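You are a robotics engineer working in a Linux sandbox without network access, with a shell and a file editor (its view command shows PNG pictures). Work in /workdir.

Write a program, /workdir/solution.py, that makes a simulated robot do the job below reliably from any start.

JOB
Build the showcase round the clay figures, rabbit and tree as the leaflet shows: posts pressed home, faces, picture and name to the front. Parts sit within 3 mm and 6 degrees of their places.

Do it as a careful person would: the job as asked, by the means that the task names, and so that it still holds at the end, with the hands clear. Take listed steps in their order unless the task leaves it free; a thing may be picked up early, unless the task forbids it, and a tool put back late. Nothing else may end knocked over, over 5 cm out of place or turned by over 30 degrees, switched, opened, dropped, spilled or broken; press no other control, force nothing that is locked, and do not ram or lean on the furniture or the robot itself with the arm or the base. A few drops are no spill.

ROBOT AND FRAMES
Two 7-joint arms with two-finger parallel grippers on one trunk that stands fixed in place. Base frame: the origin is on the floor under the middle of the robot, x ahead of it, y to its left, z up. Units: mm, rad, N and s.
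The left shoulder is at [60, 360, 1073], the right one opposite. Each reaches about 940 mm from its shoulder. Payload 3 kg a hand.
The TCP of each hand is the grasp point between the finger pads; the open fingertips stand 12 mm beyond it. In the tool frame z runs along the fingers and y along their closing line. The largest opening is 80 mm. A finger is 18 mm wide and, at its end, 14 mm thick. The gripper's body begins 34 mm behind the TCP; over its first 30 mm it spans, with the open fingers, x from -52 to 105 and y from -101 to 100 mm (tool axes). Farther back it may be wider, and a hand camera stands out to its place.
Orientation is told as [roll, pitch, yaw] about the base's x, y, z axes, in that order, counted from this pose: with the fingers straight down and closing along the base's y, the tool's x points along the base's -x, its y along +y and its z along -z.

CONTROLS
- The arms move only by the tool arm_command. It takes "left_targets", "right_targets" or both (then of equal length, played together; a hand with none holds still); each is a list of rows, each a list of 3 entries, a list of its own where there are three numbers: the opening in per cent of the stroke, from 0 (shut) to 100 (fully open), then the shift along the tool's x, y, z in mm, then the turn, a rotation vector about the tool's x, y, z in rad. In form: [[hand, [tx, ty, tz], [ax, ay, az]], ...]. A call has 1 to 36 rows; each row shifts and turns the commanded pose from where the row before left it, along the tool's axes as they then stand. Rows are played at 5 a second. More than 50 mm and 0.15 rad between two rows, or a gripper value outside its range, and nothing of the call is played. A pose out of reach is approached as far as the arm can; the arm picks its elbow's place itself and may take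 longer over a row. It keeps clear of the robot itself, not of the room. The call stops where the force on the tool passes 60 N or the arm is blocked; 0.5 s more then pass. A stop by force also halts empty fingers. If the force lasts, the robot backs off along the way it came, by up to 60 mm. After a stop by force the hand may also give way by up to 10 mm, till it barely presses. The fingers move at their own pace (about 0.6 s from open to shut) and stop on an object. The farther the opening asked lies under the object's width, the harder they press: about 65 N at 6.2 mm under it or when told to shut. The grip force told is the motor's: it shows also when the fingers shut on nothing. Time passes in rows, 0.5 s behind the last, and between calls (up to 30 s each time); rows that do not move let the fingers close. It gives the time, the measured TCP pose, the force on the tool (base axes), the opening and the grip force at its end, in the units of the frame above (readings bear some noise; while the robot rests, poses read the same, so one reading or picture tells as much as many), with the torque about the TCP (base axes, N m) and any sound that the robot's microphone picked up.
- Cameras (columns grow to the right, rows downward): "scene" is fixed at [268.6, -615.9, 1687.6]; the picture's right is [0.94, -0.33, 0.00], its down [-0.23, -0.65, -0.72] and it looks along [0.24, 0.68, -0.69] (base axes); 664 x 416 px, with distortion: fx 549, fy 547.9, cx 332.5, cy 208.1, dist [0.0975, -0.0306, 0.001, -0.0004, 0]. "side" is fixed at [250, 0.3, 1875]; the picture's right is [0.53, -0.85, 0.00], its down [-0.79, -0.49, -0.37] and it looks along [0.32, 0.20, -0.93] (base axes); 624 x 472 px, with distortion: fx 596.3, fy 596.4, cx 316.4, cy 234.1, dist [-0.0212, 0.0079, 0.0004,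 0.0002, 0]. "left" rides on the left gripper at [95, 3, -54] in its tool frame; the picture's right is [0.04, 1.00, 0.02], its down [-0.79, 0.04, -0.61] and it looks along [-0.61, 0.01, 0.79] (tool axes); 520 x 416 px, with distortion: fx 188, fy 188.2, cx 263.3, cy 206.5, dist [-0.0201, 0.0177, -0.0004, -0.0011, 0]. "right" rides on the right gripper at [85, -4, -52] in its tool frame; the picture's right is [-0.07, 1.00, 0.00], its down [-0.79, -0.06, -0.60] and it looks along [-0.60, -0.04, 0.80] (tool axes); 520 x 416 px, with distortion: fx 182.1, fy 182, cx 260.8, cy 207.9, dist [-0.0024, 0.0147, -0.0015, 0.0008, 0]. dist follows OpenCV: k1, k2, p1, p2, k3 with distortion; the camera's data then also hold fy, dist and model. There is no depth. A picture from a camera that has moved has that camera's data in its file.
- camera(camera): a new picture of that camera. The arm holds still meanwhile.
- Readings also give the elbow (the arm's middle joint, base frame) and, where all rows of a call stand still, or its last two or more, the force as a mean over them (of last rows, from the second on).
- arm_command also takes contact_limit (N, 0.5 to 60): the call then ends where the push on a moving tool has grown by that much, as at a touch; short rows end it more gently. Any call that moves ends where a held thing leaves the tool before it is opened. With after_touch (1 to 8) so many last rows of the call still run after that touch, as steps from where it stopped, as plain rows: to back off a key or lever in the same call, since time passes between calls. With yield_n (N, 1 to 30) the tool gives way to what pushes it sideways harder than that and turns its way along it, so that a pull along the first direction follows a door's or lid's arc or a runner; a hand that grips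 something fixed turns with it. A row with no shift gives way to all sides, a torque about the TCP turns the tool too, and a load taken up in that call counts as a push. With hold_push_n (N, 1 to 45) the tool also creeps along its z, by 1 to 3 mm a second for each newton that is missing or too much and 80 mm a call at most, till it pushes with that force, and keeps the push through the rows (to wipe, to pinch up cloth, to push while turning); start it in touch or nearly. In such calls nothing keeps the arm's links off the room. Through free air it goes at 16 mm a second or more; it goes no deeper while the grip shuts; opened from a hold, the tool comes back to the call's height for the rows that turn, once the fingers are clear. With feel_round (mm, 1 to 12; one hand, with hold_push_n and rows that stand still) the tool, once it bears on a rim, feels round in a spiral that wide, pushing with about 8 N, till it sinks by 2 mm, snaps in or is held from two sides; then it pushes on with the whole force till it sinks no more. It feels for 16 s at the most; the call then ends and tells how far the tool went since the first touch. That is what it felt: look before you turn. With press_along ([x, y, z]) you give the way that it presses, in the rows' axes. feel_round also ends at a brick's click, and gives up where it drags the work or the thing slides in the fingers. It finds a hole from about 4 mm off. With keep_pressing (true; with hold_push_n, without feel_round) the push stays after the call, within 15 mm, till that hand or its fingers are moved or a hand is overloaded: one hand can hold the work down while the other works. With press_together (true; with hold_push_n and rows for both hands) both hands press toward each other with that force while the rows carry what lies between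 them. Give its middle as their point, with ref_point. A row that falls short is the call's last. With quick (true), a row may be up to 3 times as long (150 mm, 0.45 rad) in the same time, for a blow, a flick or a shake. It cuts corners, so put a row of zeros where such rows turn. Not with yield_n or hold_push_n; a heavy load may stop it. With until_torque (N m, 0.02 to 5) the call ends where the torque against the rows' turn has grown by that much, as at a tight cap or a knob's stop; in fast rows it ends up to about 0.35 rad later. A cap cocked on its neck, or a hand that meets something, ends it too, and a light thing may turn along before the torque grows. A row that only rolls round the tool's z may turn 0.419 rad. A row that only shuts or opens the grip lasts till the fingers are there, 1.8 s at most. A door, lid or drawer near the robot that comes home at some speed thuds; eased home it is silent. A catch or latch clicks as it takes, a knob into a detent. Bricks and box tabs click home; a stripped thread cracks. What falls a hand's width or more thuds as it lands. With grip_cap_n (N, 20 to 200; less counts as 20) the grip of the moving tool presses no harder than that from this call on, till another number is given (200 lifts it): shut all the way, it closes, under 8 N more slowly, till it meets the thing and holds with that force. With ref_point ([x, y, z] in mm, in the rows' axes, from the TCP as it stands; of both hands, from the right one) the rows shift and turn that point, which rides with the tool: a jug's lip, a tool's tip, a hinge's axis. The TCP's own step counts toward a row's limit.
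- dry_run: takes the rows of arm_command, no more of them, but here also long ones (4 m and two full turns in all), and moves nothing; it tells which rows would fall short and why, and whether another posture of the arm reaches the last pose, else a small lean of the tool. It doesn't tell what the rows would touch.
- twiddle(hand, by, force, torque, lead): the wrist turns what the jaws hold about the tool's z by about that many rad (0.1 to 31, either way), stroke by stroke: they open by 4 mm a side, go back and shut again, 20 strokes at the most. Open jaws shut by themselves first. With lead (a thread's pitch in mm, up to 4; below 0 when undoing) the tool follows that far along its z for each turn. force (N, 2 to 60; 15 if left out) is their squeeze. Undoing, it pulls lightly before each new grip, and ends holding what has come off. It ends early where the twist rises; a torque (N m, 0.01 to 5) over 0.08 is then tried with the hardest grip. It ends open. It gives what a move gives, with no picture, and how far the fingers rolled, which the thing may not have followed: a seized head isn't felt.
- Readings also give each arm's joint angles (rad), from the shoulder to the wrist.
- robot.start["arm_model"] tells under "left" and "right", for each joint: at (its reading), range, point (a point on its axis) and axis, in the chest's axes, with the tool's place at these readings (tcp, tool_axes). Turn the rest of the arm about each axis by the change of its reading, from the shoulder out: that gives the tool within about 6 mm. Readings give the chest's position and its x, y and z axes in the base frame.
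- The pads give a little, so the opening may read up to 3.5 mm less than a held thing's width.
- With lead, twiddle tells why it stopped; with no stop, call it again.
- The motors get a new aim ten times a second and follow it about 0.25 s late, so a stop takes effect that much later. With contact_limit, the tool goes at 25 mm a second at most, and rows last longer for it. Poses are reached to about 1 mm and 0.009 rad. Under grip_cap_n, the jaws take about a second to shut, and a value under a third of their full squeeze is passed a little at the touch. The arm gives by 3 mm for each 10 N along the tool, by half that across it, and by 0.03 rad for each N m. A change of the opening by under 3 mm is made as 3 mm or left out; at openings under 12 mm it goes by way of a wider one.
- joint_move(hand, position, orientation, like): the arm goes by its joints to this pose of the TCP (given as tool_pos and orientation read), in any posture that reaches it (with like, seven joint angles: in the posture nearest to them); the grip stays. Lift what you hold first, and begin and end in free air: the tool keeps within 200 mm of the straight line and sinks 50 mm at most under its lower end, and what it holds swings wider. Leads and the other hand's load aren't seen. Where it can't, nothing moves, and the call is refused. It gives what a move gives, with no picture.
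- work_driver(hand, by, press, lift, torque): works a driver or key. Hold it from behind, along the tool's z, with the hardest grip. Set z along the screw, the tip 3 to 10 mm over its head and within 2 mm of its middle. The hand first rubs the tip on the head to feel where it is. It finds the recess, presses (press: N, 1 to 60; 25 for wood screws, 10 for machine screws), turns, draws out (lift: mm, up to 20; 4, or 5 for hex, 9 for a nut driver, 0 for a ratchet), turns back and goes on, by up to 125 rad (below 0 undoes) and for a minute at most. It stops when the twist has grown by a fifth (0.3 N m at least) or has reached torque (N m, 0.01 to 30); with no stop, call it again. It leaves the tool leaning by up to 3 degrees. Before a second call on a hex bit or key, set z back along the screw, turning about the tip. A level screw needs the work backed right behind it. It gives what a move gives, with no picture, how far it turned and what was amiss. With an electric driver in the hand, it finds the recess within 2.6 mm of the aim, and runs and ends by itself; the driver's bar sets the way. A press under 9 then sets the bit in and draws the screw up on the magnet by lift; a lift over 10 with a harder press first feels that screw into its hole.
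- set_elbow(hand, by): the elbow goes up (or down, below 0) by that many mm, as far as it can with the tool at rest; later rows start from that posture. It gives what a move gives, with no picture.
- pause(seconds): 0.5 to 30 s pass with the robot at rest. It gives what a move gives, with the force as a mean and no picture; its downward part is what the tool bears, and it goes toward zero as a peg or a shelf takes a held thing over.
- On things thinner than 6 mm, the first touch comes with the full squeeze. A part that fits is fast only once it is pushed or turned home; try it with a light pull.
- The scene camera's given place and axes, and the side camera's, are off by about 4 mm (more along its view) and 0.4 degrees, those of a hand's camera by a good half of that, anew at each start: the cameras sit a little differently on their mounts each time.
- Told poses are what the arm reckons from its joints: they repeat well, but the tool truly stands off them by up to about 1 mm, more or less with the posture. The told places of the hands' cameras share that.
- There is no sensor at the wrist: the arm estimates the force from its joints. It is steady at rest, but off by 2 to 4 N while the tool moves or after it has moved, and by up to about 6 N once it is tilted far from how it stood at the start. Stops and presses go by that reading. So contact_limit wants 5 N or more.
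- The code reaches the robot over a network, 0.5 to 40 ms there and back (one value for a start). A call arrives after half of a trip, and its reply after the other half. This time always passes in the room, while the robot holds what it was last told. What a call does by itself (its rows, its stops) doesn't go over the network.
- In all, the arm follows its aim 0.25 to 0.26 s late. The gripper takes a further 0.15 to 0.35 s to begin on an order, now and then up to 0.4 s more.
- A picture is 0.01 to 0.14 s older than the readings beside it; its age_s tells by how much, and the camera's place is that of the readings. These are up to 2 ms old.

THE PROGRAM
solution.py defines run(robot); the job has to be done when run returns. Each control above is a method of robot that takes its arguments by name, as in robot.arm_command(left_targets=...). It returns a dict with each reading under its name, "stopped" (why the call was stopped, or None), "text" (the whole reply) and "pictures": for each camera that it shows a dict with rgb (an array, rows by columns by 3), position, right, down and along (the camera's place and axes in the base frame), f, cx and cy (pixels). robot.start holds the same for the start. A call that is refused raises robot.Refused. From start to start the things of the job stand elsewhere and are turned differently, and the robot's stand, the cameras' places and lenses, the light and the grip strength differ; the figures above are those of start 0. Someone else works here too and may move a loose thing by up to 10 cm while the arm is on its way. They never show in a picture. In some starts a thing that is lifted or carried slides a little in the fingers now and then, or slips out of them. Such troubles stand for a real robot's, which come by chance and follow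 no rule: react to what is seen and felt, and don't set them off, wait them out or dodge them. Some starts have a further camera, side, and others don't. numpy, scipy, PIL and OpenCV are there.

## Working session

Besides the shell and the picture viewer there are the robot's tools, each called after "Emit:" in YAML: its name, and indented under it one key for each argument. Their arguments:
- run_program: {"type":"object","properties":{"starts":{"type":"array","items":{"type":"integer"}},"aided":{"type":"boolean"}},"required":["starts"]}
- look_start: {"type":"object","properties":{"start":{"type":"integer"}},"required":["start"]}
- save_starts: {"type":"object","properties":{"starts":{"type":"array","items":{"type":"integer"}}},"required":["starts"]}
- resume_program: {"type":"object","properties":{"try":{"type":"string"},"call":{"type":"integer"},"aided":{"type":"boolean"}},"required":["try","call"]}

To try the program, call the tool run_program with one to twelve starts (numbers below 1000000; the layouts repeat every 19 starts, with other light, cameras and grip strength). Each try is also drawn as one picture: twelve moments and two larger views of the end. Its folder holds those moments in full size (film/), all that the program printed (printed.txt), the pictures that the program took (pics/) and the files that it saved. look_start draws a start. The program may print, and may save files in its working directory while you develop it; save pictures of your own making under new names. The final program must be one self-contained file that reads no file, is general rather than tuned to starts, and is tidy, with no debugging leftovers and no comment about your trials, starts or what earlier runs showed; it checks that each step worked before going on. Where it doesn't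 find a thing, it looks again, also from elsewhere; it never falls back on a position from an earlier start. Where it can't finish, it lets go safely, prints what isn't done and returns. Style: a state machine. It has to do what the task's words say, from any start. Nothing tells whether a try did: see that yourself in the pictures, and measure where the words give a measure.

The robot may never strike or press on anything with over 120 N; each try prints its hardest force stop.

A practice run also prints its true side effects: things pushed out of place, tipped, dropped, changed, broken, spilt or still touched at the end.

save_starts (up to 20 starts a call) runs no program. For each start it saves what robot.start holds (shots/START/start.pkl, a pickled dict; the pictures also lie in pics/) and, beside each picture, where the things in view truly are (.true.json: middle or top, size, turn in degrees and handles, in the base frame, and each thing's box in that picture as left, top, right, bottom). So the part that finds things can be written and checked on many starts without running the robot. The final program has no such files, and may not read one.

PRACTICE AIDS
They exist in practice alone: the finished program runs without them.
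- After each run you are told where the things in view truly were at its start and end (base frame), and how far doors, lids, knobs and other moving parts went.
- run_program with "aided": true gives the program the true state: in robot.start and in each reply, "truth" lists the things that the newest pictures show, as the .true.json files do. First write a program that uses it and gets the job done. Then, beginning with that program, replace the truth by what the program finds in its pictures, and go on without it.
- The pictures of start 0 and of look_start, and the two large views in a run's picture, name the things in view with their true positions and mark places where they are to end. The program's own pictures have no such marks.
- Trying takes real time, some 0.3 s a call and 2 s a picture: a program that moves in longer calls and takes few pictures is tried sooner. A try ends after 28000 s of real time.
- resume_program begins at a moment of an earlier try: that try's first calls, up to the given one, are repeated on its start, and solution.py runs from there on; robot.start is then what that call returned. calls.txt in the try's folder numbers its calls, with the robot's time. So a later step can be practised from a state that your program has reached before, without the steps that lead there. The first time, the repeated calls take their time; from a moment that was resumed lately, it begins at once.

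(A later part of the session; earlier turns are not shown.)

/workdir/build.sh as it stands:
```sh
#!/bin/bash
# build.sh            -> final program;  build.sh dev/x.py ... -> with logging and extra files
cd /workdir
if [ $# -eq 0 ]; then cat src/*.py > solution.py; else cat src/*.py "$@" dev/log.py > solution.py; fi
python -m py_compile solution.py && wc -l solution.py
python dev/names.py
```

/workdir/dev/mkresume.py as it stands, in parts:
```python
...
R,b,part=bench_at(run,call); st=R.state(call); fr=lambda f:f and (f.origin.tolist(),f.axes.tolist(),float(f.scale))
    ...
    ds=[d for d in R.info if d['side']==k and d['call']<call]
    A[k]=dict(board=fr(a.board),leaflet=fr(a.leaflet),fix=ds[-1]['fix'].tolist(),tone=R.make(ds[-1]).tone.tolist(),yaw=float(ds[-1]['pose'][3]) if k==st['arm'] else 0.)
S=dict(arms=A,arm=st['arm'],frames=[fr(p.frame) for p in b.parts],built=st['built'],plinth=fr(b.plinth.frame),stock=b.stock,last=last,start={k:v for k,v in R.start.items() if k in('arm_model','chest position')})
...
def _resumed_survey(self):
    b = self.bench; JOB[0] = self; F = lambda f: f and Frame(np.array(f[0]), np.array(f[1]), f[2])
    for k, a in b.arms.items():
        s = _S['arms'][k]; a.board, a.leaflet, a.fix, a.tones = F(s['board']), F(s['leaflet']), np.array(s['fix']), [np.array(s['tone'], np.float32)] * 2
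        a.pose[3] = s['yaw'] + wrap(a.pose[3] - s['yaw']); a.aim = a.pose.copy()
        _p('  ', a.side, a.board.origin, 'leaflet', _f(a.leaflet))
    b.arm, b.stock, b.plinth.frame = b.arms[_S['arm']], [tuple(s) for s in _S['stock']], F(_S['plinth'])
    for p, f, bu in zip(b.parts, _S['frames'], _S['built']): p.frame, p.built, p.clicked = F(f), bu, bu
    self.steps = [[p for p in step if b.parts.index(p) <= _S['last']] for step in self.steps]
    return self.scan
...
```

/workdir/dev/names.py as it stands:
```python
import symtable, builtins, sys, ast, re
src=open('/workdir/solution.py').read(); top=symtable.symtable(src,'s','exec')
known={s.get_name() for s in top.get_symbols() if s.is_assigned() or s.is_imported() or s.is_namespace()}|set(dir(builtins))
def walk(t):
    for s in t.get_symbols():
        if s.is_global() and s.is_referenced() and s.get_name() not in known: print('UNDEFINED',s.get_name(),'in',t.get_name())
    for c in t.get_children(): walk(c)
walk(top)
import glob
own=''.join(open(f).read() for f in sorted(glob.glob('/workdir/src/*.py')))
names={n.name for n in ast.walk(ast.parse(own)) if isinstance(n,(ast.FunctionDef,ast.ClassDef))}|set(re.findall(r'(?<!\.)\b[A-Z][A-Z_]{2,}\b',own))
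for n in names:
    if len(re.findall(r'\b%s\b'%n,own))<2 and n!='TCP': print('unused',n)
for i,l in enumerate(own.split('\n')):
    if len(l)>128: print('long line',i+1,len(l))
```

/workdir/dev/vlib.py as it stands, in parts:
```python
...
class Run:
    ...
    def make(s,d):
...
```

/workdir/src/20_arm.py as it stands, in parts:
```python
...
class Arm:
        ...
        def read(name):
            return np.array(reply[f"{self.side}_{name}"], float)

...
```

```bash
cd /workdir && cat dev/trace.py dev/log.py | cut -c1-260
```

```text
# tracing of the job's states and measurements, with the truth beside them when aided
KEY = {'pink figure': 'pink clay', 'purple figure': 'purple clay', 'rabbit': 'clay rabbit', 'tree': 'clay tree', 'narrow pane': 'narrow clear', 'wide pane': 'wide clear'}
JOB = [None]
def _f(f): return '(%.1f %.1f %.1f) y%.1f t%.1f' % (*f.origin, np.degrees(f.yaw), np.degrees(tilt_of(f)))
def _true(thing, base):
    A = JOB[0].bench.arm
    for name, kw, r in LOG[::-1]:
        if name == 'camera':
            T = [t for t in r.get('truth') or [] if KEY.get(thing.name, thing.name) in t['name']]
            if not T: return ''
            t = min(T, key=lambda t: np.linalg.norm(np.array(t['centre'][:2]) - thing.middle(base)[:2]))
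            c = A.board.to_local([*t['centre'][:2], t['foot_top_z'][0]])
            if t['tilt'] > 20: return ' | LIES t%d err %s' % (t['tilt'], np.round(thing.middle(base) - t['centre'], 1))
            return ' | true (%.1f %.1f %.1f) y%.0f t%d' % (*c, np.degrees(wrap(np.radians(t['yaw']) - A.board.yaw)), t['tilt'])
    return ''
TRACE = open('trace.txt', 'w')
def _p(*a): print('#%d' % len(LOG), *a, file=TRACE, flush=True)
_print = print
def print(*a, **k):
    _print(*a, **k)
    if 'file' not in k: _print('#%d' % len(LOG), '!!', *a, file=TRACE, flush=True)
def _wrap_state(name):
    old = getattr(Job, name)
    def state(self):
        JOB[0] = self; A = self.bench.arm
        NOTES.setdefault('states', []).append(dict(call=len(LOG), state=name, part=self.part and self.bench.parts.index(self.part), arm=A.side, held=_fr(self.bench.held), plinth=_fr(self.bench.plinth.frame),
            frames=[_fr(p.frame) for p in self.bench.parts], built=[p.built for p in self.bench.parts], stock=list(self.bench.stock), grasp=self.plan and tuple(self.plan.grasp), goal=_fr(self.goal)))
        _p(name.upper(), self.part.name if self.part and name == 'inspect' else '', 't=%.0f' % A.reply['time'] if name == 'inspect' else '')
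        out = old(self); A = self.bench.arm
        if name == 'survey':
            for a in self.bench.arms.values(): _p('  ', a.side, a.board.origin, '%.2f %.4f' % (np.degrees(a.board.yaw), a.board.scale), a.fix * [1, 1, 1, 1e3, 1e3, 1e3], 'leaflet', _f(a.leaflet))
        if name == 'choose' and out == self.approach:
            a, g, s, t = self.plan; H = held_by(g, a.board.scale); S = self.bench.solids(self.part); P = [a.holding(H, f) for f in (s, t)]
            _p('   plan', a.side, g.point, 'yaw %.0f pitch %.2f' % (np.degrees(g.yaw), g.pitch), 'goal', _f(t), 'room', np.array([clearance(a, p, g.opening, S) for p in P]), 'slack', np.array([a.slack(p) for p in P]).round(), 'twist', np.array([p[3] - a.easy_y
        if name in ('grip', 'lift', 'carry'): _p('   opening %.1f of %.1f force %.0f' % (A.opening, self.plan.grasp.width, A.reply[A.side + '_grip_force']))
        return out
    setattr(Job, name, state)
for _n, _v in list(vars(Job).items()):
    if callable(_v) and _v.__code__.co_argcount == 1 and _n not in ('run', 'in_hand', 'look_at_load', 'let_go', 'goal_frame', 'push_home'): _wrap_state(_n)
_DEPTH = [0]
def _wrap_measure(cls, which):
    old = getattr(cls, which)
    def measure(self, frame, shots):
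        _DEPTH[0] += 1
        try: score, out = old(self, frame, shots)
        finally: _DEPTH[0] -= 1
        names = [f.name for f in traceback.extract_stack()[:-1]]
        if not _DEPTH[0] and 'search' not in names:
            B = JOB[0].bench.arm.board
            extra = ' front %.2f' % self.frontness(out, shots) if isinstance(self, (Backdrop, Plate)) else ''
            if isinstance(self, Pane): extra += ' blue %.2f' % self.blueness(out, shots)
            _p('  ', which.split('_')[-1], self.name, len(shots), 's%.2f' % score, _f(B.sees(out)), 'd%.1f' % np.linalg.norm(out.origin - frame.origin) + extra + _true(self, out))
        return score, out
    setattr(cls, which, measure)
def _wrap_held(cls):
    old = cls.measure_held
    def measure_held(self, held, *a):
        score, out = old(self, held, *a); A = JOB[0].bench.arm; d = out.carry(held.inverse()); F = frame_of(A.pose).carry(out)
        _p('   held', self.name, 's%.2f' % score, 'shift', d.origin, 'turn', np.degrees(cv2.Rodrigues(d.axes)[0].ravel()), _f(A.board.sees(F)) + _true(self, F))
        return score, out
    cls.measure_held = measure_held
def _all(c): return [c] + [x for s in c.__subclasses__() for x in _all(s)]
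for _c in _all(Thing):
    for _w in ('measure', 'measure_fallen'):
        if _w in vars(_c): _wrap_measure(_c, _w)
    if 'measure_held' in vars(_c): _wrap_held(_c)
_search = Bench.search
def _logged_search(self, thing, *a):
    t0 = time.process_time(); s, f = _search(self, thing, *a)
    _p('   search', thing.name, 's%.2f' % s, f and _f(self.arm.board.sees(f)), 'cpu %.0f' % (time.process_time() - t0) + (_true(thing, f) if f else ''))
    return s, f
_take = Arm.take
def _logged_take(self, reply):
    self.reply = reply; self.force = np.array(reply[self.side + '_contact_force']); _take(self, reply)
Arm.take = _logged_take
_can = Arm.can_follow
def _logged_can(self, poses):
    ok = _can(self, poses)
    if not ok: _p('   dry', self.side, self.joints, LOG[-1][2]['text'][:150])
    return ok
Arm.can_follow = _logged_can
_unwind = Arm.unwind
def _logged_unwind(self):
    q = self.joints; _unwind(self); _p('   unwind', self.side, q, self.joints)
Arm.unwind = _logged_unwind
Bench.search = _logged_search
_play = Arm.play
def _logged_play(self, path, **options):
    out = _play(self, path, **options); J = JOB[0]
    if out or self.reply.get('heard') or ('contact_limit' in options and J.bench.load and path[-1][2] < path[0][2]):
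        h = 'h%.2f' % (self.pose[2] - self.holding(J.bench.held, J.goal_frame())[2]) if J.bench.load else ''
        _p('     play', options.get('contact_limit'), h, self.board.to_local(self.pose[:3]) if self.board else '', 'F', self.force, 'g', self.opening, self.reply.get('heard') or '', (out or '')[:17 if 'as much as was asked' in (out or '') else 200])
    return out
Arm.play = _logged_play


import pickle, traceback, sys, time
np.set_printoptions(precision=2, suppress=True, linewidth=200)
LOG, SHOTS, NOTES = [], [], {}
class Logged:
    def __init__(s, robot):
        s._r = robot; s.start = robot.start; s.Refused = robot.Refused
    def __getattr__(s, name):
        def call(**kw):
            r = getattr(s._r, name)(**kw); d = dict(r); d['pictures'] = {c: {k: v for k, v in p.items() if k != 'rgb'} for c, p in (r.get('pictures') or {}).items()}; LOG.append((name, kw, d)); return r
        return call
def _fr(f): return None if f is None else (f.origin.copy(), f.axes.copy(), f.scale)
_look = Arm.look
def _logged_look(self, tag=None):
    shot = _look(self)
    names = [f.name for f in traceback.extract_stack()[:-1]]
    SHOTS.append(dict(call=len(LOG) - 1, side=self.side, tag=tag or '/'.join(names[-4:]), fix=self.fix.copy(), tool=_fr(shot.tool), opening=shot.opening,
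                      free=np.packbits(shot.free), board=_fr(getattr(self, 'board', None)), plinth=_fr(getattr(self, 'plinth', None)), pose=self.pose.copy()))
    return shot
Arm.look = _logged_look
_run = run
def run(robot):
    t0 = time.process_time()
    try:
        _run(Logged(robot))
    except Exception:
        traceback.print_exc(file=sys.stdout)
    finally:
        print('cpu %.0f calls %d shots %d' % (time.process_time() - t0, len(LOG), len(SHOTS)))
        pickle.dump(dict(start=dict(robot.start), log=LOG, shots=SHOTS, notes=NOTES), open('log.pkl', 'wb'))
```

```bash
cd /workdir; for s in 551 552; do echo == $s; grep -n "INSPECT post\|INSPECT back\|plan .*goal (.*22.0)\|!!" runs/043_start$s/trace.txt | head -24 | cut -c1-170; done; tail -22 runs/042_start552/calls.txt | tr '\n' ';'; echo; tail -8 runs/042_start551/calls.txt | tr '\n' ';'
```

```text
== 551
125:#181 INSPECT post t=367
128:#186    plan right (0, 0, 90) yaw 0 pitch 0.15 goal (75.1 -40.0 22.0) y90.0 t0.0 room [ 7.5  42.14] slack [ 42. 148.] twist [-0.96  0.34]
153:#210 INSPECT post t=429
156:#216    plan left (0, 0, 78) yaw 270 pitch 0.00 goal (-74.9 60.1 22.0) y0.0 t0.0 room [23.55 26.84] slack [ 31. 209.] twist [-0.26 -0.34]
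180:#241 INSPECT post t=494
183:#246    plan right (0, 0, 78) yaw 0 pitch 0.15 goal (-75.1 -39.5 22.0) y90.0 t0.0 room [13.01  8.97] slack [31. 74.] twist [-1.1   0.16]
208:#272 INSPECT post t=552
211:#277    plan right (0, 0, 78) yaw 0 pitch 0.15 goal (74.8 59.9 22.0) y89.8 t0.0 room [100.88   8.97] slack [48. 54.] twist [-0.91  0.39]
220:#286 !! Setback: the right arm did not get there (stopped in row 5 (right hand): the held thing left the tool; the commanded pose is now the measured one)
230:#297 INSPECT post t=594
234:#306    plan right (0, 0, 78) yaw 0 pitch 0.15 goal (74.8 60.3 22.0) y89.9 t0.0 room [97.82  8.97] slack [48. 54.] twist [-1.    0.39]
241:#318 !! Setback: the post has slid in the fingers
251:#329 INSPECT post t=681
255:#338    plan right (0, 0, 78) yaw 0 pitch 0.15 goal (75.1 60.2 22.0) y89.8 t0.0 room [95.87  8.97] slack [48. 54.] twist [-1.    0.39]
278:#363 INSPECT backdrop t=781
281:#370    plan left (np.float64(0.0), 0, 90) yaw -90 pitch 0.00 goal (0.4 60.5 22.0) y-0.2 t0.0 room [11.82 28.41] slack [221. 172.] twist [-0.55 -0.23]
304:#398    plan left (np.float64(0.0), 0, 90) yaw -90 pitch 0.00 goal (-74.7 10.6 22.0) y89.8 t0.0 room [5.11 6.83] slack [245. 253.] twist [-0.53  1.27]
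327:#426    plan left (np.float64(0.0), 0, 90) yaw -90 pitch 0.00 goal (74.8 10.4 22.0) y89.8 t0.0 room [61.23  9.77] slack [309. 169.] twist [-0.5   1.48]
349:#454    plan left (np.float64(0.0), 0, 90) yaw -90 pitch 0.00 goal (0.1 -39.9 22.0) y-0.2 t0.0 room [45.92 13.35] slack [177. 255.] twist [-0.56 -0.14]
371:#481    plan right (0, 0, 22) yaw 0 pitch 0.00 goal (-0.1 10.3 122.0) y-0.1 t0.0 room [19.56 46.56] slack [178.  55.] twist [ 0.65 -1.3 ]
442:#565 !! The showcase is built.
443:#565 !! cpu 197 calls 565 shots 164
== 552
127:#188 INSPECT post t=377
130:#193    plan right (0, 0, 78) yaw 90 pitch 0.00 goal (-75.1 59.9 22.0) y0.0 t0.0 room [ 9.38 27.65] slack [139.  64.] twist [ 0.17 -0.04]
157:#219 INSPECT post t=439
160:#224    plan right (0, 0, 78) yaw 90 pitch 0.00 goal (74.7 -39.5 22.0) y0.1 t0.0 room [ 9.71 38.64] slack [180. 245.] twist [0.35 0.01]
168:#237 !! Setback: the post has slid in the fingers
182:#252 INSPECT post t=521
186:#261    plan right (0, 0, 78) yaw 90 pitch 0.00 goal (74.8 -39.8 22.0) y0.0 t0.0 room [ 9.5  38.64] slack [180. 245.] twist [0.35 0.01]
212:#287 INSPECT post t=594
215:#292    plan right (0, 0, 78) yaw 90 pitch 0.00 goal (-75.2 -39.8 22.0) y0.1 t0.0 room [10.45  8.63] slack [161. 128.] twist [ 0.32 -0.15]
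240:#318 INSPECT post t=650
243:#323    plan right (0, 0, 78) yaw 90 pitch 0.00 goal (74.3 60.2 22.0) y-0.0 t0.0 room [10.79  8.63] slack [197. 168.] twist [0.55 0.12]
266:#348 INSPECT backdrop t=704
269:#355    plan left (np.float64(0.0), 0, 90) yaw -90 pitch 0.00 goal (-0.5 60.2 22.0) y0.0 t0.0 room [11.42 29.08] slack [168. 194.] twist [-0.72 -0.38]
292:#383    plan left (np.float64(0.0), 0, 90) yaw -90 pitch 0.00 goal (-75.8 10.2 22.0) y90.1 t0.0 room [4.94 7.37] slack [285. 270.] twist [-0.69  1.1 ]
315:#411    plan left (np.float64(0.0), 0, 90) yaw -90 pitch 0.00 goal (74.2 10.2 22.0) y90.0 t0.0 room [16.44 10.18] slack [259. 204.] twist [-0.71  1.35]
337:#439    plan left (np.float64(0.0), 0, 90) yaw -90 pitch 0.00 goal (-0.2 -39.4 22.0) y-0.0 t0.0 room [55.85 14.  ] slack [214. 286.] twist [-0.71 -0.3 ]
359:#466    plan right (0, 0, 22) yaw 0 pitch 0.00 goal (-0.8 10.2 122.0) y-179.8 t0.0 room [19.98 47.74] slack [334. 153.] twist [1.21 1.55]
372:#477 !! Setback: the plinth seems to have been moved
383:#498    plan right (0, 0, 22) yaw 0 pitch 0.00 goal (-0.5 10.4 122.0) y-180.0 t0.0 room [20.16 47.74] slack [335. 153.] twist [1.21 1.55]
420:#541 !! Setback: the right arm did not get there (stopped in row 22 (right hand): the held thing left the tool; the commanded pose is now the measured one)
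473:#611 !! The showcase is built.
474:#611 !! cpu 164 calls 611 shots 177
383 911.1 s arm_command;384 911.1 s camera;385 915.9 s arm_command;386 915.9 s camera;387 918.5 s arm_command;388 918.5 s camera;389 951.8 s arm_command;390 951.8 s camera;391 955.1 s arm_command;392 955.1 s camera;393 959.5 s arm_command;394 959.5 s camera;395 963.5 s arm_command;396 963.5 s camera;397 968.2 s arm_command;398 969.1 s arm_command;399 970.8 s arm_command;400 976.5 s arm_command;401 976.6 s camera;402 979.3 s arm_command;403 979.3 s camera;404 986.0 s arm_command;
470 1288.5 s arm_command;471 1289.5 s arm_command;472 1291.2 s arm_command;473 1297.3 s arm_command;474 1297.4 s camera;475 1300.1 s arm_command;476 1300.2 s camera;477 1307.1 s arm_command;
```

```bash
cd /workdir && python3 - <<'E'
s=open('dev/mkresume.py').read()
s=s.replace("tone=R.make(ds[-1]).tone.tolist(),","").replace("[np.array(s['tone'], np.float32)] * 2","[]")
open('dev/mkresume.py','w').write(s)
E
python3 dev/mkresume.py 043_start552 318 7 && ./build.sh dev/trace.py dev/resume_state.py
```

```text
043_start552 318 inspect
2246 solution.py
```

Emit:
resume_program:
  try: "042_start552"
  call: 404
  aided: true

```text
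start 552: the program ran to its end; ended at 1246 s after 108 calls; force stops 0; side effects: none; picture: runs/044_start552/film.png
truly, at the start (base frame, mm): pink clay figure middle [496.0, 311.0, 801.0], turned -147.0 degrees; purple clay figure middle [506.0, 270.0, 801.0], turned 77.0 degrees; green clay tree middle [474.0, 208.0, 804.0], turned 118.0 degrees; white clay rabbit middle [689.0, 122.0, 786.0], turned -72.0 degrees; painted blue backdrop middle [695.0, 261.0, 814.0], turned -95.0 degrees; wide clear pane middle [649.0, 265.0, 814.0], turned -95.0 degrees; narrow clear pane middle [603.0, 269.0, 814.0], turned -95.0 degrees; narrow clear pane middle [557.0, 272.0, 814.0], turned -95.0 degrees; showcase lid middle [467.0, -132.0, 784.0], turned 54.0 degrees; gold name plate middle [597.0, -142.0, 777.0], turned 85.0 degrees; grooved corner post middle [665.0, -75.0, 825.0], turned -100.0 degrees; grooved corner post middle [661.0, -122.0, 825.0], turned 85.0 degrees; grooved corner post middle [657.0, -169.0, 825.0], turned 173.0 degrees; grooved corner post middle [653.0, -216.0, 825.0], turned 0.0 degrees; oblong showcase plinth middle [538.0, 74.0, 772.0], turned -95.0 degrees; showcase leaflet middle [813.0, -1.0, 881.0], turned -95.0 degrees
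truly, at the end (base frame, mm): pink clay figure middle [546.0, 116.0, 819.0], turned -95.0 degrees; purple clay figure middle [542.0, 74.0, 819.0], turned -95.0 degrees; green clay tree middle [569.0, 26.0, 821.0], turned 148.0 degrees; white clay rabbit middle [522.0, 30.0, 804.0], turned -95.0 degrees; painted blue backdrop middle [696.0, 261.0, 814.0], turned -95.0 degrees; wide clear pane middle [650.0, 265.0, 814.0], turned -95.0 degrees; narrow clear pane middle [604.0, 269.0, 814.0], turned -95.0 degrees; narrow clear pane middle [558.0, 272.0, 814.0], turned -95.0 degrees; showcase lid middle [467.0, -132.0, 784.0], turned 54.0 degrees; gold name plate middle [597.0, -142.0, 777.0], turned 85.0 degrees; grooved corner post middle [608.0, 145.0, 833.0], turned -95.0 degrees; grooved corner post middle [506.0, 154.0, 833.0], turned 85.0 degrees; grooved corner post middle [492.0, 1.0, 833.0], turned 175.0 degrees; grooved corner post middle [594.0, -8.0, 833.0], turned -1.0 degrees; oblong showcase plinth middle [540.0, 74.0, 772.0], turned -95.0 degrees; showcase work board middle [568.0, 66.0, 763.0], turned -95.0 degrees
Setback: the post was not found
Not done: backdrop, narrow pane, narrow pane, wide pane, lid, name plate
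cpu 71 calls 108 shots 36
```

```bash
cd /workdir; grep -n "plan \|!!\|snap" runs/044_start552/trace.txt | cut -c1-190; python3 dev/mkresume.py 043_start551 272 7 && ./build.sh dev/trace.py dev/resume_state.py
```

```text
23:#38 !! Setback: the post was not found
37:#59    plan right [-0.   -9.   12.27] yaw 0 pitch 1.57 goal (429.6 -94.6 -4.0) y45.0 t90.0 room [ 2.05 10.77] slack [193. 434.] twist [ 0.01 -0.11]
56:#86    plan left [ -0.   -12.37  55.01] yaw 180 pitch -1.10 goal (73.1 61.7 22.0) y89.8 t0.0 room [ 2.02 17.17] slack [50. 17.] twist [-0.65 -0.26]
72:#101      play 15.0 h-0.34 [87.77 61.94 74.21] F [ 0.3 -2.6 -0.9] g 15.4 snap stopped in row 5 
80:#108 !! Not done: backdrop, narrow pane, narrow pane, wide pane, lid, name plate
81:#108 !! cpu 71 calls 108 shots 36
043_start551 272 inspect
2246 solution.py
```

Emit:
resume_program:
  try: "042_start551"
  call: 477
  aided: true

```text
start 551: the program ran to its end; ended at 1861 s after 175 calls; force stops 0; side effects: none; picture: runs/045_start551/film.png
truly, at the start (base frame, mm): pink clay figure middle [745.0, 222.0, 792.0], turned 80.0 degrees; purple clay figure middle [509.0, 313.0, 792.0], turned -126.0 degrees; green clay tree middle [503.0, 264.0, 795.0], turned 67.0 degrees; white clay rabbit middle [472.0, 389.0, 777.0], turned 164.0 degrees; painted blue backdrop middle [648.0, 360.0, 805.0], turned -77.0 degrees; wide clear pane middle [693.0, 370.0, 805.0], turned -77.0 degrees; narrow clear pane middle [604.0, 349.0, 805.0], turned -77.0 degrees; narrow clear pane middle [560.0, 338.0, 805.0], turned -77.0 degrees; showcase lid middle [606.0, -62.0, 775.0], turned -159.0 degrees; gold name plate middle [725.0, -38.0, 768.0], turned 103.0 degrees; grooved corner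 post middle [768.0, 45.0, 816.0], turned 6.0 degrees; grooved corner post middle [778.0, 0.0, 816.0], turned -82.0 degrees; grooved corner post middle [789.0, -46.0, 816.0], turned 103.0 degrees; grooved corner post middle [800.0, -91.0, 816.0], turned 103.0 degrees; oblong showcase plinth middle [603.0, 146.0, 763.0], turned -77.0 degrees; showcase work board middle [634.0, 148.0, 754.0], turned -77.0 degrees
truly, at the end (base frame, mm): pink clay figure middle [595.0, 188.0, 810.0], turned -78.0 degrees; purple clay figure middle [605.0, 147.0, 810.0], turned -77.0 degrees; green clay tree middle [644.0, 111.0, 812.0], turned 71.0 degrees; white clay rabbit middle [599.0, 100.0, 795.0], turned -79.0 degrees; painted blue backdrop middle [649.0, 360.0, 805.0], turned -77.0 degrees; wide clear pane middle [693.0, 370.0, 805.0], turned -77.0 degrees; narrow clear pane middle [605.0, 350.0, 805.0], turned -77.0 degrees; narrow clear pane middle [561.0, 339.0, 805.0], turned -77.0 degrees; showcase lid middle [604.0, -62.0, 775.0], turned -159.0 degrees; gold name plate middle [723.0, -38.0, 768.0], turned 103.0 degrees; grooved corner post middle [645.0, 234.0, 824.0], turned 13.0 degrees; grooved corner post middle [546.0, 212.0, 824.0], turned 13.0 degrees; grooved corner post middle [580.0, 64.0, 824.0], turned -167.0 degrees; grooved corner post middle [679.0, 86.0, 824.0], turned 11.0 degrees; oblong showcase plinth middle [603.0, 147.0, 763.0], turned -77.0 degrees; showcase work board middle [633.0, 148.0, 754.0], turned -77.0 degrees
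Setback: the post was not found
Setback: the fingers met something beside the post
Setback: the right arm did not get there (stopped in row 5 (right hand): the held thing left the tool; the commanded pose is now the measured one)
Not done: backdrop, narrow pane, narrow pane, wide pane, lid, name plate
cpu 316 calls 175 shots 61
```

```bash
cd /workdir; grep -n "plan \|!!\|snap\|LIES\|play" runs/045_start551/trace.txt | cut -c1-200
```

```text
4:#5    measure post 2 s0.16 (278.9 126.6 12.3) y1.5 t0.1 d10.7 | LIES t93 err [-55.1  45.4  61. ]
23:#38 !! Setback: the post was not found
32:#50    search post s0.62 (302.1 135.0 3.9) y134.1 t95.4 cpu 52 | LIES t93 err [ 0.7 -0.8 -1.6]
36:#62    fallen post 4 s0.76 (370.5 206.1 -0.4) y132.5 t86.5 d99.6 | LIES t93 err [2.4 0.  1.8]
37:#62    search post s0.72 (300.5 134.7 5.2) y133.4 t93.5 cpu 2 | LIES t93 err [0.  0.3 1.3]
39:#63    plan right [ 3.19 10.32 11.3 ] yaw 0 pitch -2.15 goal (346.0 -60.0 -4.0) y90.0 t90.0 room [3.09 7.03] slack [ 73. 190.] twist [1.39 0.77]
42:#66      play 7.0  [300.28 154.43  30.69] F [0.4 1.2 0.1] g 50.8  stopped in row 24
43:#67      play 7.0  [300.94 153.76  23.75] F [-0.5 -1.6  1.8] g 51.2  stopped in row 5 
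44:#68      play 7.0  [301.17 154.72  23.55] F [-1.3 -2.2  1.6] g 51.2  stopped in row 4 
45:#68 !! Setback: the fingers met something beside the post
54:#79    search post s0.62 (301.1 134.2 5.7) y137.4 t95.5 cpu 45 | LIES t94 err [-2.4  2.6  2. ]
56:#87    fallen post 4 s0.71 (303.2 135.9 3.6) y137.6 t94.6 d3.4 | LIES t94 err [-0.1  0.9  0.8]
57:#87    search post s0.47 (360.0 191.8 6.2) y127.2 t106.5 cpu 2 | LIES t94 err [-11.8  12.1  -6.7]
59:#88    plan right [ 0.   11.07 11.11] yaw 180 pitch 1.80 goal (429.6 -94.6 -4.0) y-135.0 t90.0 room [ 2.28 10.99] slack [ 29. 257.] twist [-1.59  0.1 ]
64:#96    held post s0.43 shift [ 0.75 -0.22  0.07] turn [ 0.03 -0.73  0.08] (302.6 135.4 42.4) y137.4 t93.9 | LIES t94 err [-0.8  1.3  1.6]
67:#97      play None h138.76 [311.11 144.79 143.51] F [-1.2  0.2 -0.7] g 0.0  stopped in row 5 (right hand): the held thing left the tool; the commanded pose is now the measured one
68:#97 !! Setback: the right arm did not get there (stopped in row 5 (right hand): the held thing left the tool; the commanded pose is now the measured one)
80:#120    search post s0.66 (355.0 26.9 -6.4) y159.7 t86.6 cpu 41 | LIES t87 err [ 2.   0.3 -0.4]
82:#128    fallen post 4 s0.73 (354.5 25.5 -4.1) y159.6 t87.2 d2.7 | LIES t87 err [0.5 0.5 1.3]
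83:#128    search post s0.73 (354.4 25.6 -4.1) y159.6 t87.3 cpu 1 | LIES t87 err [0.5 0.5 1.3]
85:#129    plan right [ 0.    5.83 12.28] yaw 180 pitch 1.69 goal (429.6 -94.6 -4.0) y-135.0 t90.0 room [2.02 1.99] slack [140. 244.] twist [-1.15  0.1 ]
90:#137    held post s0.57 shift [ 0.04 -0.02 -0.1 ] turn [0.   0.23 0.02] (354.4 25.0 35.2) y159.7 t87.5 | LIES t88 err [0.  0.6 0.7]
95:#139    held post s0.46 shift [0.15 0.05 0.38] turn [-0.   -0.   -0.03] (429.5 -95.1 21.4) y-135.2 t90.0 | LIES t90 err [-0.2  0.5  0.6]
97:#141      play 7.0 h4.01 [419.91 -85.61   6.76] F [-0.3  0.2  0.3] g 15.5  
98:#142      play 7.0 h-0.29 [419.93 -85.11   2.49] F [0.1 0.5 1. ] g 15.5  
102:#153    fallen post 4 s0.64 (429.7 -93.4 -3.7) y-135.1 t89.9 d2.1 | LIES t90 err [ 1.5 -0.2  1.4]
104:#154    plan right [ 0.   13.12 78.02] yaw 180 pitch 0.88 goal (73.9 58.8 22.0) y-90.5 t0.0 room [ 2.02 22.23] slack [103.  86.] twist [-0.06  0.4 ]
109:#162    held post s0.51 shift [-0.29  0.01 -0.49] turn [ 0.05  0.02 -0.06] (429.1 -93.6 36.2) y-135.1 t90.5 | LIES t91 err [ 0.2  1.2 -0.8]
117:#166      play 7.0 h13.81 [ 89.71  58.94 113.28] F [ 1.1  0.5 -1. ] g 15.5  
118:#167      play 15.0 h7.91 [ 89.75  59.54 107.43] F [ 1.2  1.2 -0.9] g 15.5  stopped in row 8 
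119:#168      play 15.0 h-0.19 [88.57 58.81 99.4 ] F [1.3 0.6 0.6] g 15.5 snap stopped in row 9 
127:#175 !! Not done: backdrop, narrow pane, narrow pane, wide pane, lid, name plate
128:#175 !! cpu 316 calls 175 shots 61
```

```bash
cd /workdir && ./build.sh && cat src/*.py | cmp - solution.py && rm -rf old/src_046 && cp -r src old/src_046 && cp solution.py old/solution_046.py
(OMP_NUM_THREADS=1 timeout 540 python3 dev/mock.py 0 1 2 3 4 5 6 7 8 9 > /tmp/m1 2>&1 &) ; OMP_NUM_THREADS=1 timeout 540 python3 dev/mock.py 10 11 12 13 14 15 16 17 18 > /tmp/m2 2>&1; sleep 30; cut -c1-260 /tmp/m1 /tmp/m2
```

```text
2099 solution.py
0 cpu26 calls 339 pics 134 The showcase is built.;  
1 cpu24 calls 339 pics 134 The showcase is built.;  
2 cpu25 calls 338 pics 134 The showcase is built.;  
3 cpu26 calls 340 pics 134 The showcase is built.;  
4 cpu26 calls 343 pics 134 [rabbit l x0 z22 y210 p0.00 l0.00 r4.2 s119] [pink f l x0 z61 y188 p0.00 l0.00 r10.3 s19] The showcase is built.;  
5 cpu28 calls 339 pics 134 The showcase is built.;  
6 cpu26 calls 344 pics 134 [rabbit r x-3 z23 y105 p-0.90 l0.00 r4.0 s13] The showcase is built.;  
7 cpu22 calls 342 pics 134 The showcase is built.;  
8 cpu26 calls 343 pics 134 [name p r x0 z25 y0 p0.75 l0.00 r4.3 s135] The showcase is built.;  
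9 cpu24 calls 343 pics 134 [rabbit l x0 z25 y158 p-0.45 l0.00 r4.4 s193] The showcase is built.;  
10 cpu27 calls 339 pics 134 The showcase is built.;  
11 cpu33 calls 366 pics 141 [rabbit l x0 z24 y38 p0.30 l0.00 r3.8 s46] [pink f r x0 z61 y240 p0.60 l0.00 r7.5 s23] [backdr r x50 z99 y90 p0.75 l0.00 r4.8 s11] [wide p l x0 z99 y-90 p0.00 l0.42 r24.0 s27] [name p r x0 z25 y0 p0.75 l0.00 r4.3 s204] The showcase 
12 cpu27 calls 346 pics 134 [backdr r x25 z99 y90 p0.75 l0.00 r6.3 s31] [wide p r x37 z99 y90 p0.60 l0.21 r14.1 s22] [name p r x0 z25 y0 p0.75 l0.00 r4.3 s253] The showcase is built.;  
13 cpu27 calls 341 pics 134 The showcase is built.;  
14 cpu25 calls 343 pics 134 The showcase is built.;  
15 cpu25 calls 324 pics 128 The showcase is built.;  
16 cpu24 calls 341 pics 134 The showcase is built.;  
17 cpu26 calls 339 pics 134 [rabbit l x1 z24 y142 p0.60 l0.00 r2.2 s91] The showcase is built.;  rabbit/grip/purple:2
18 cpu23 calls 345 pics 134 [rabbit l x0 z25 y188 p-0.60 l0.00 r8.4 s162] [name p r x0 z25 y0 p0.75 l0.00 r4.5 s171] The showcase is built.;  
```

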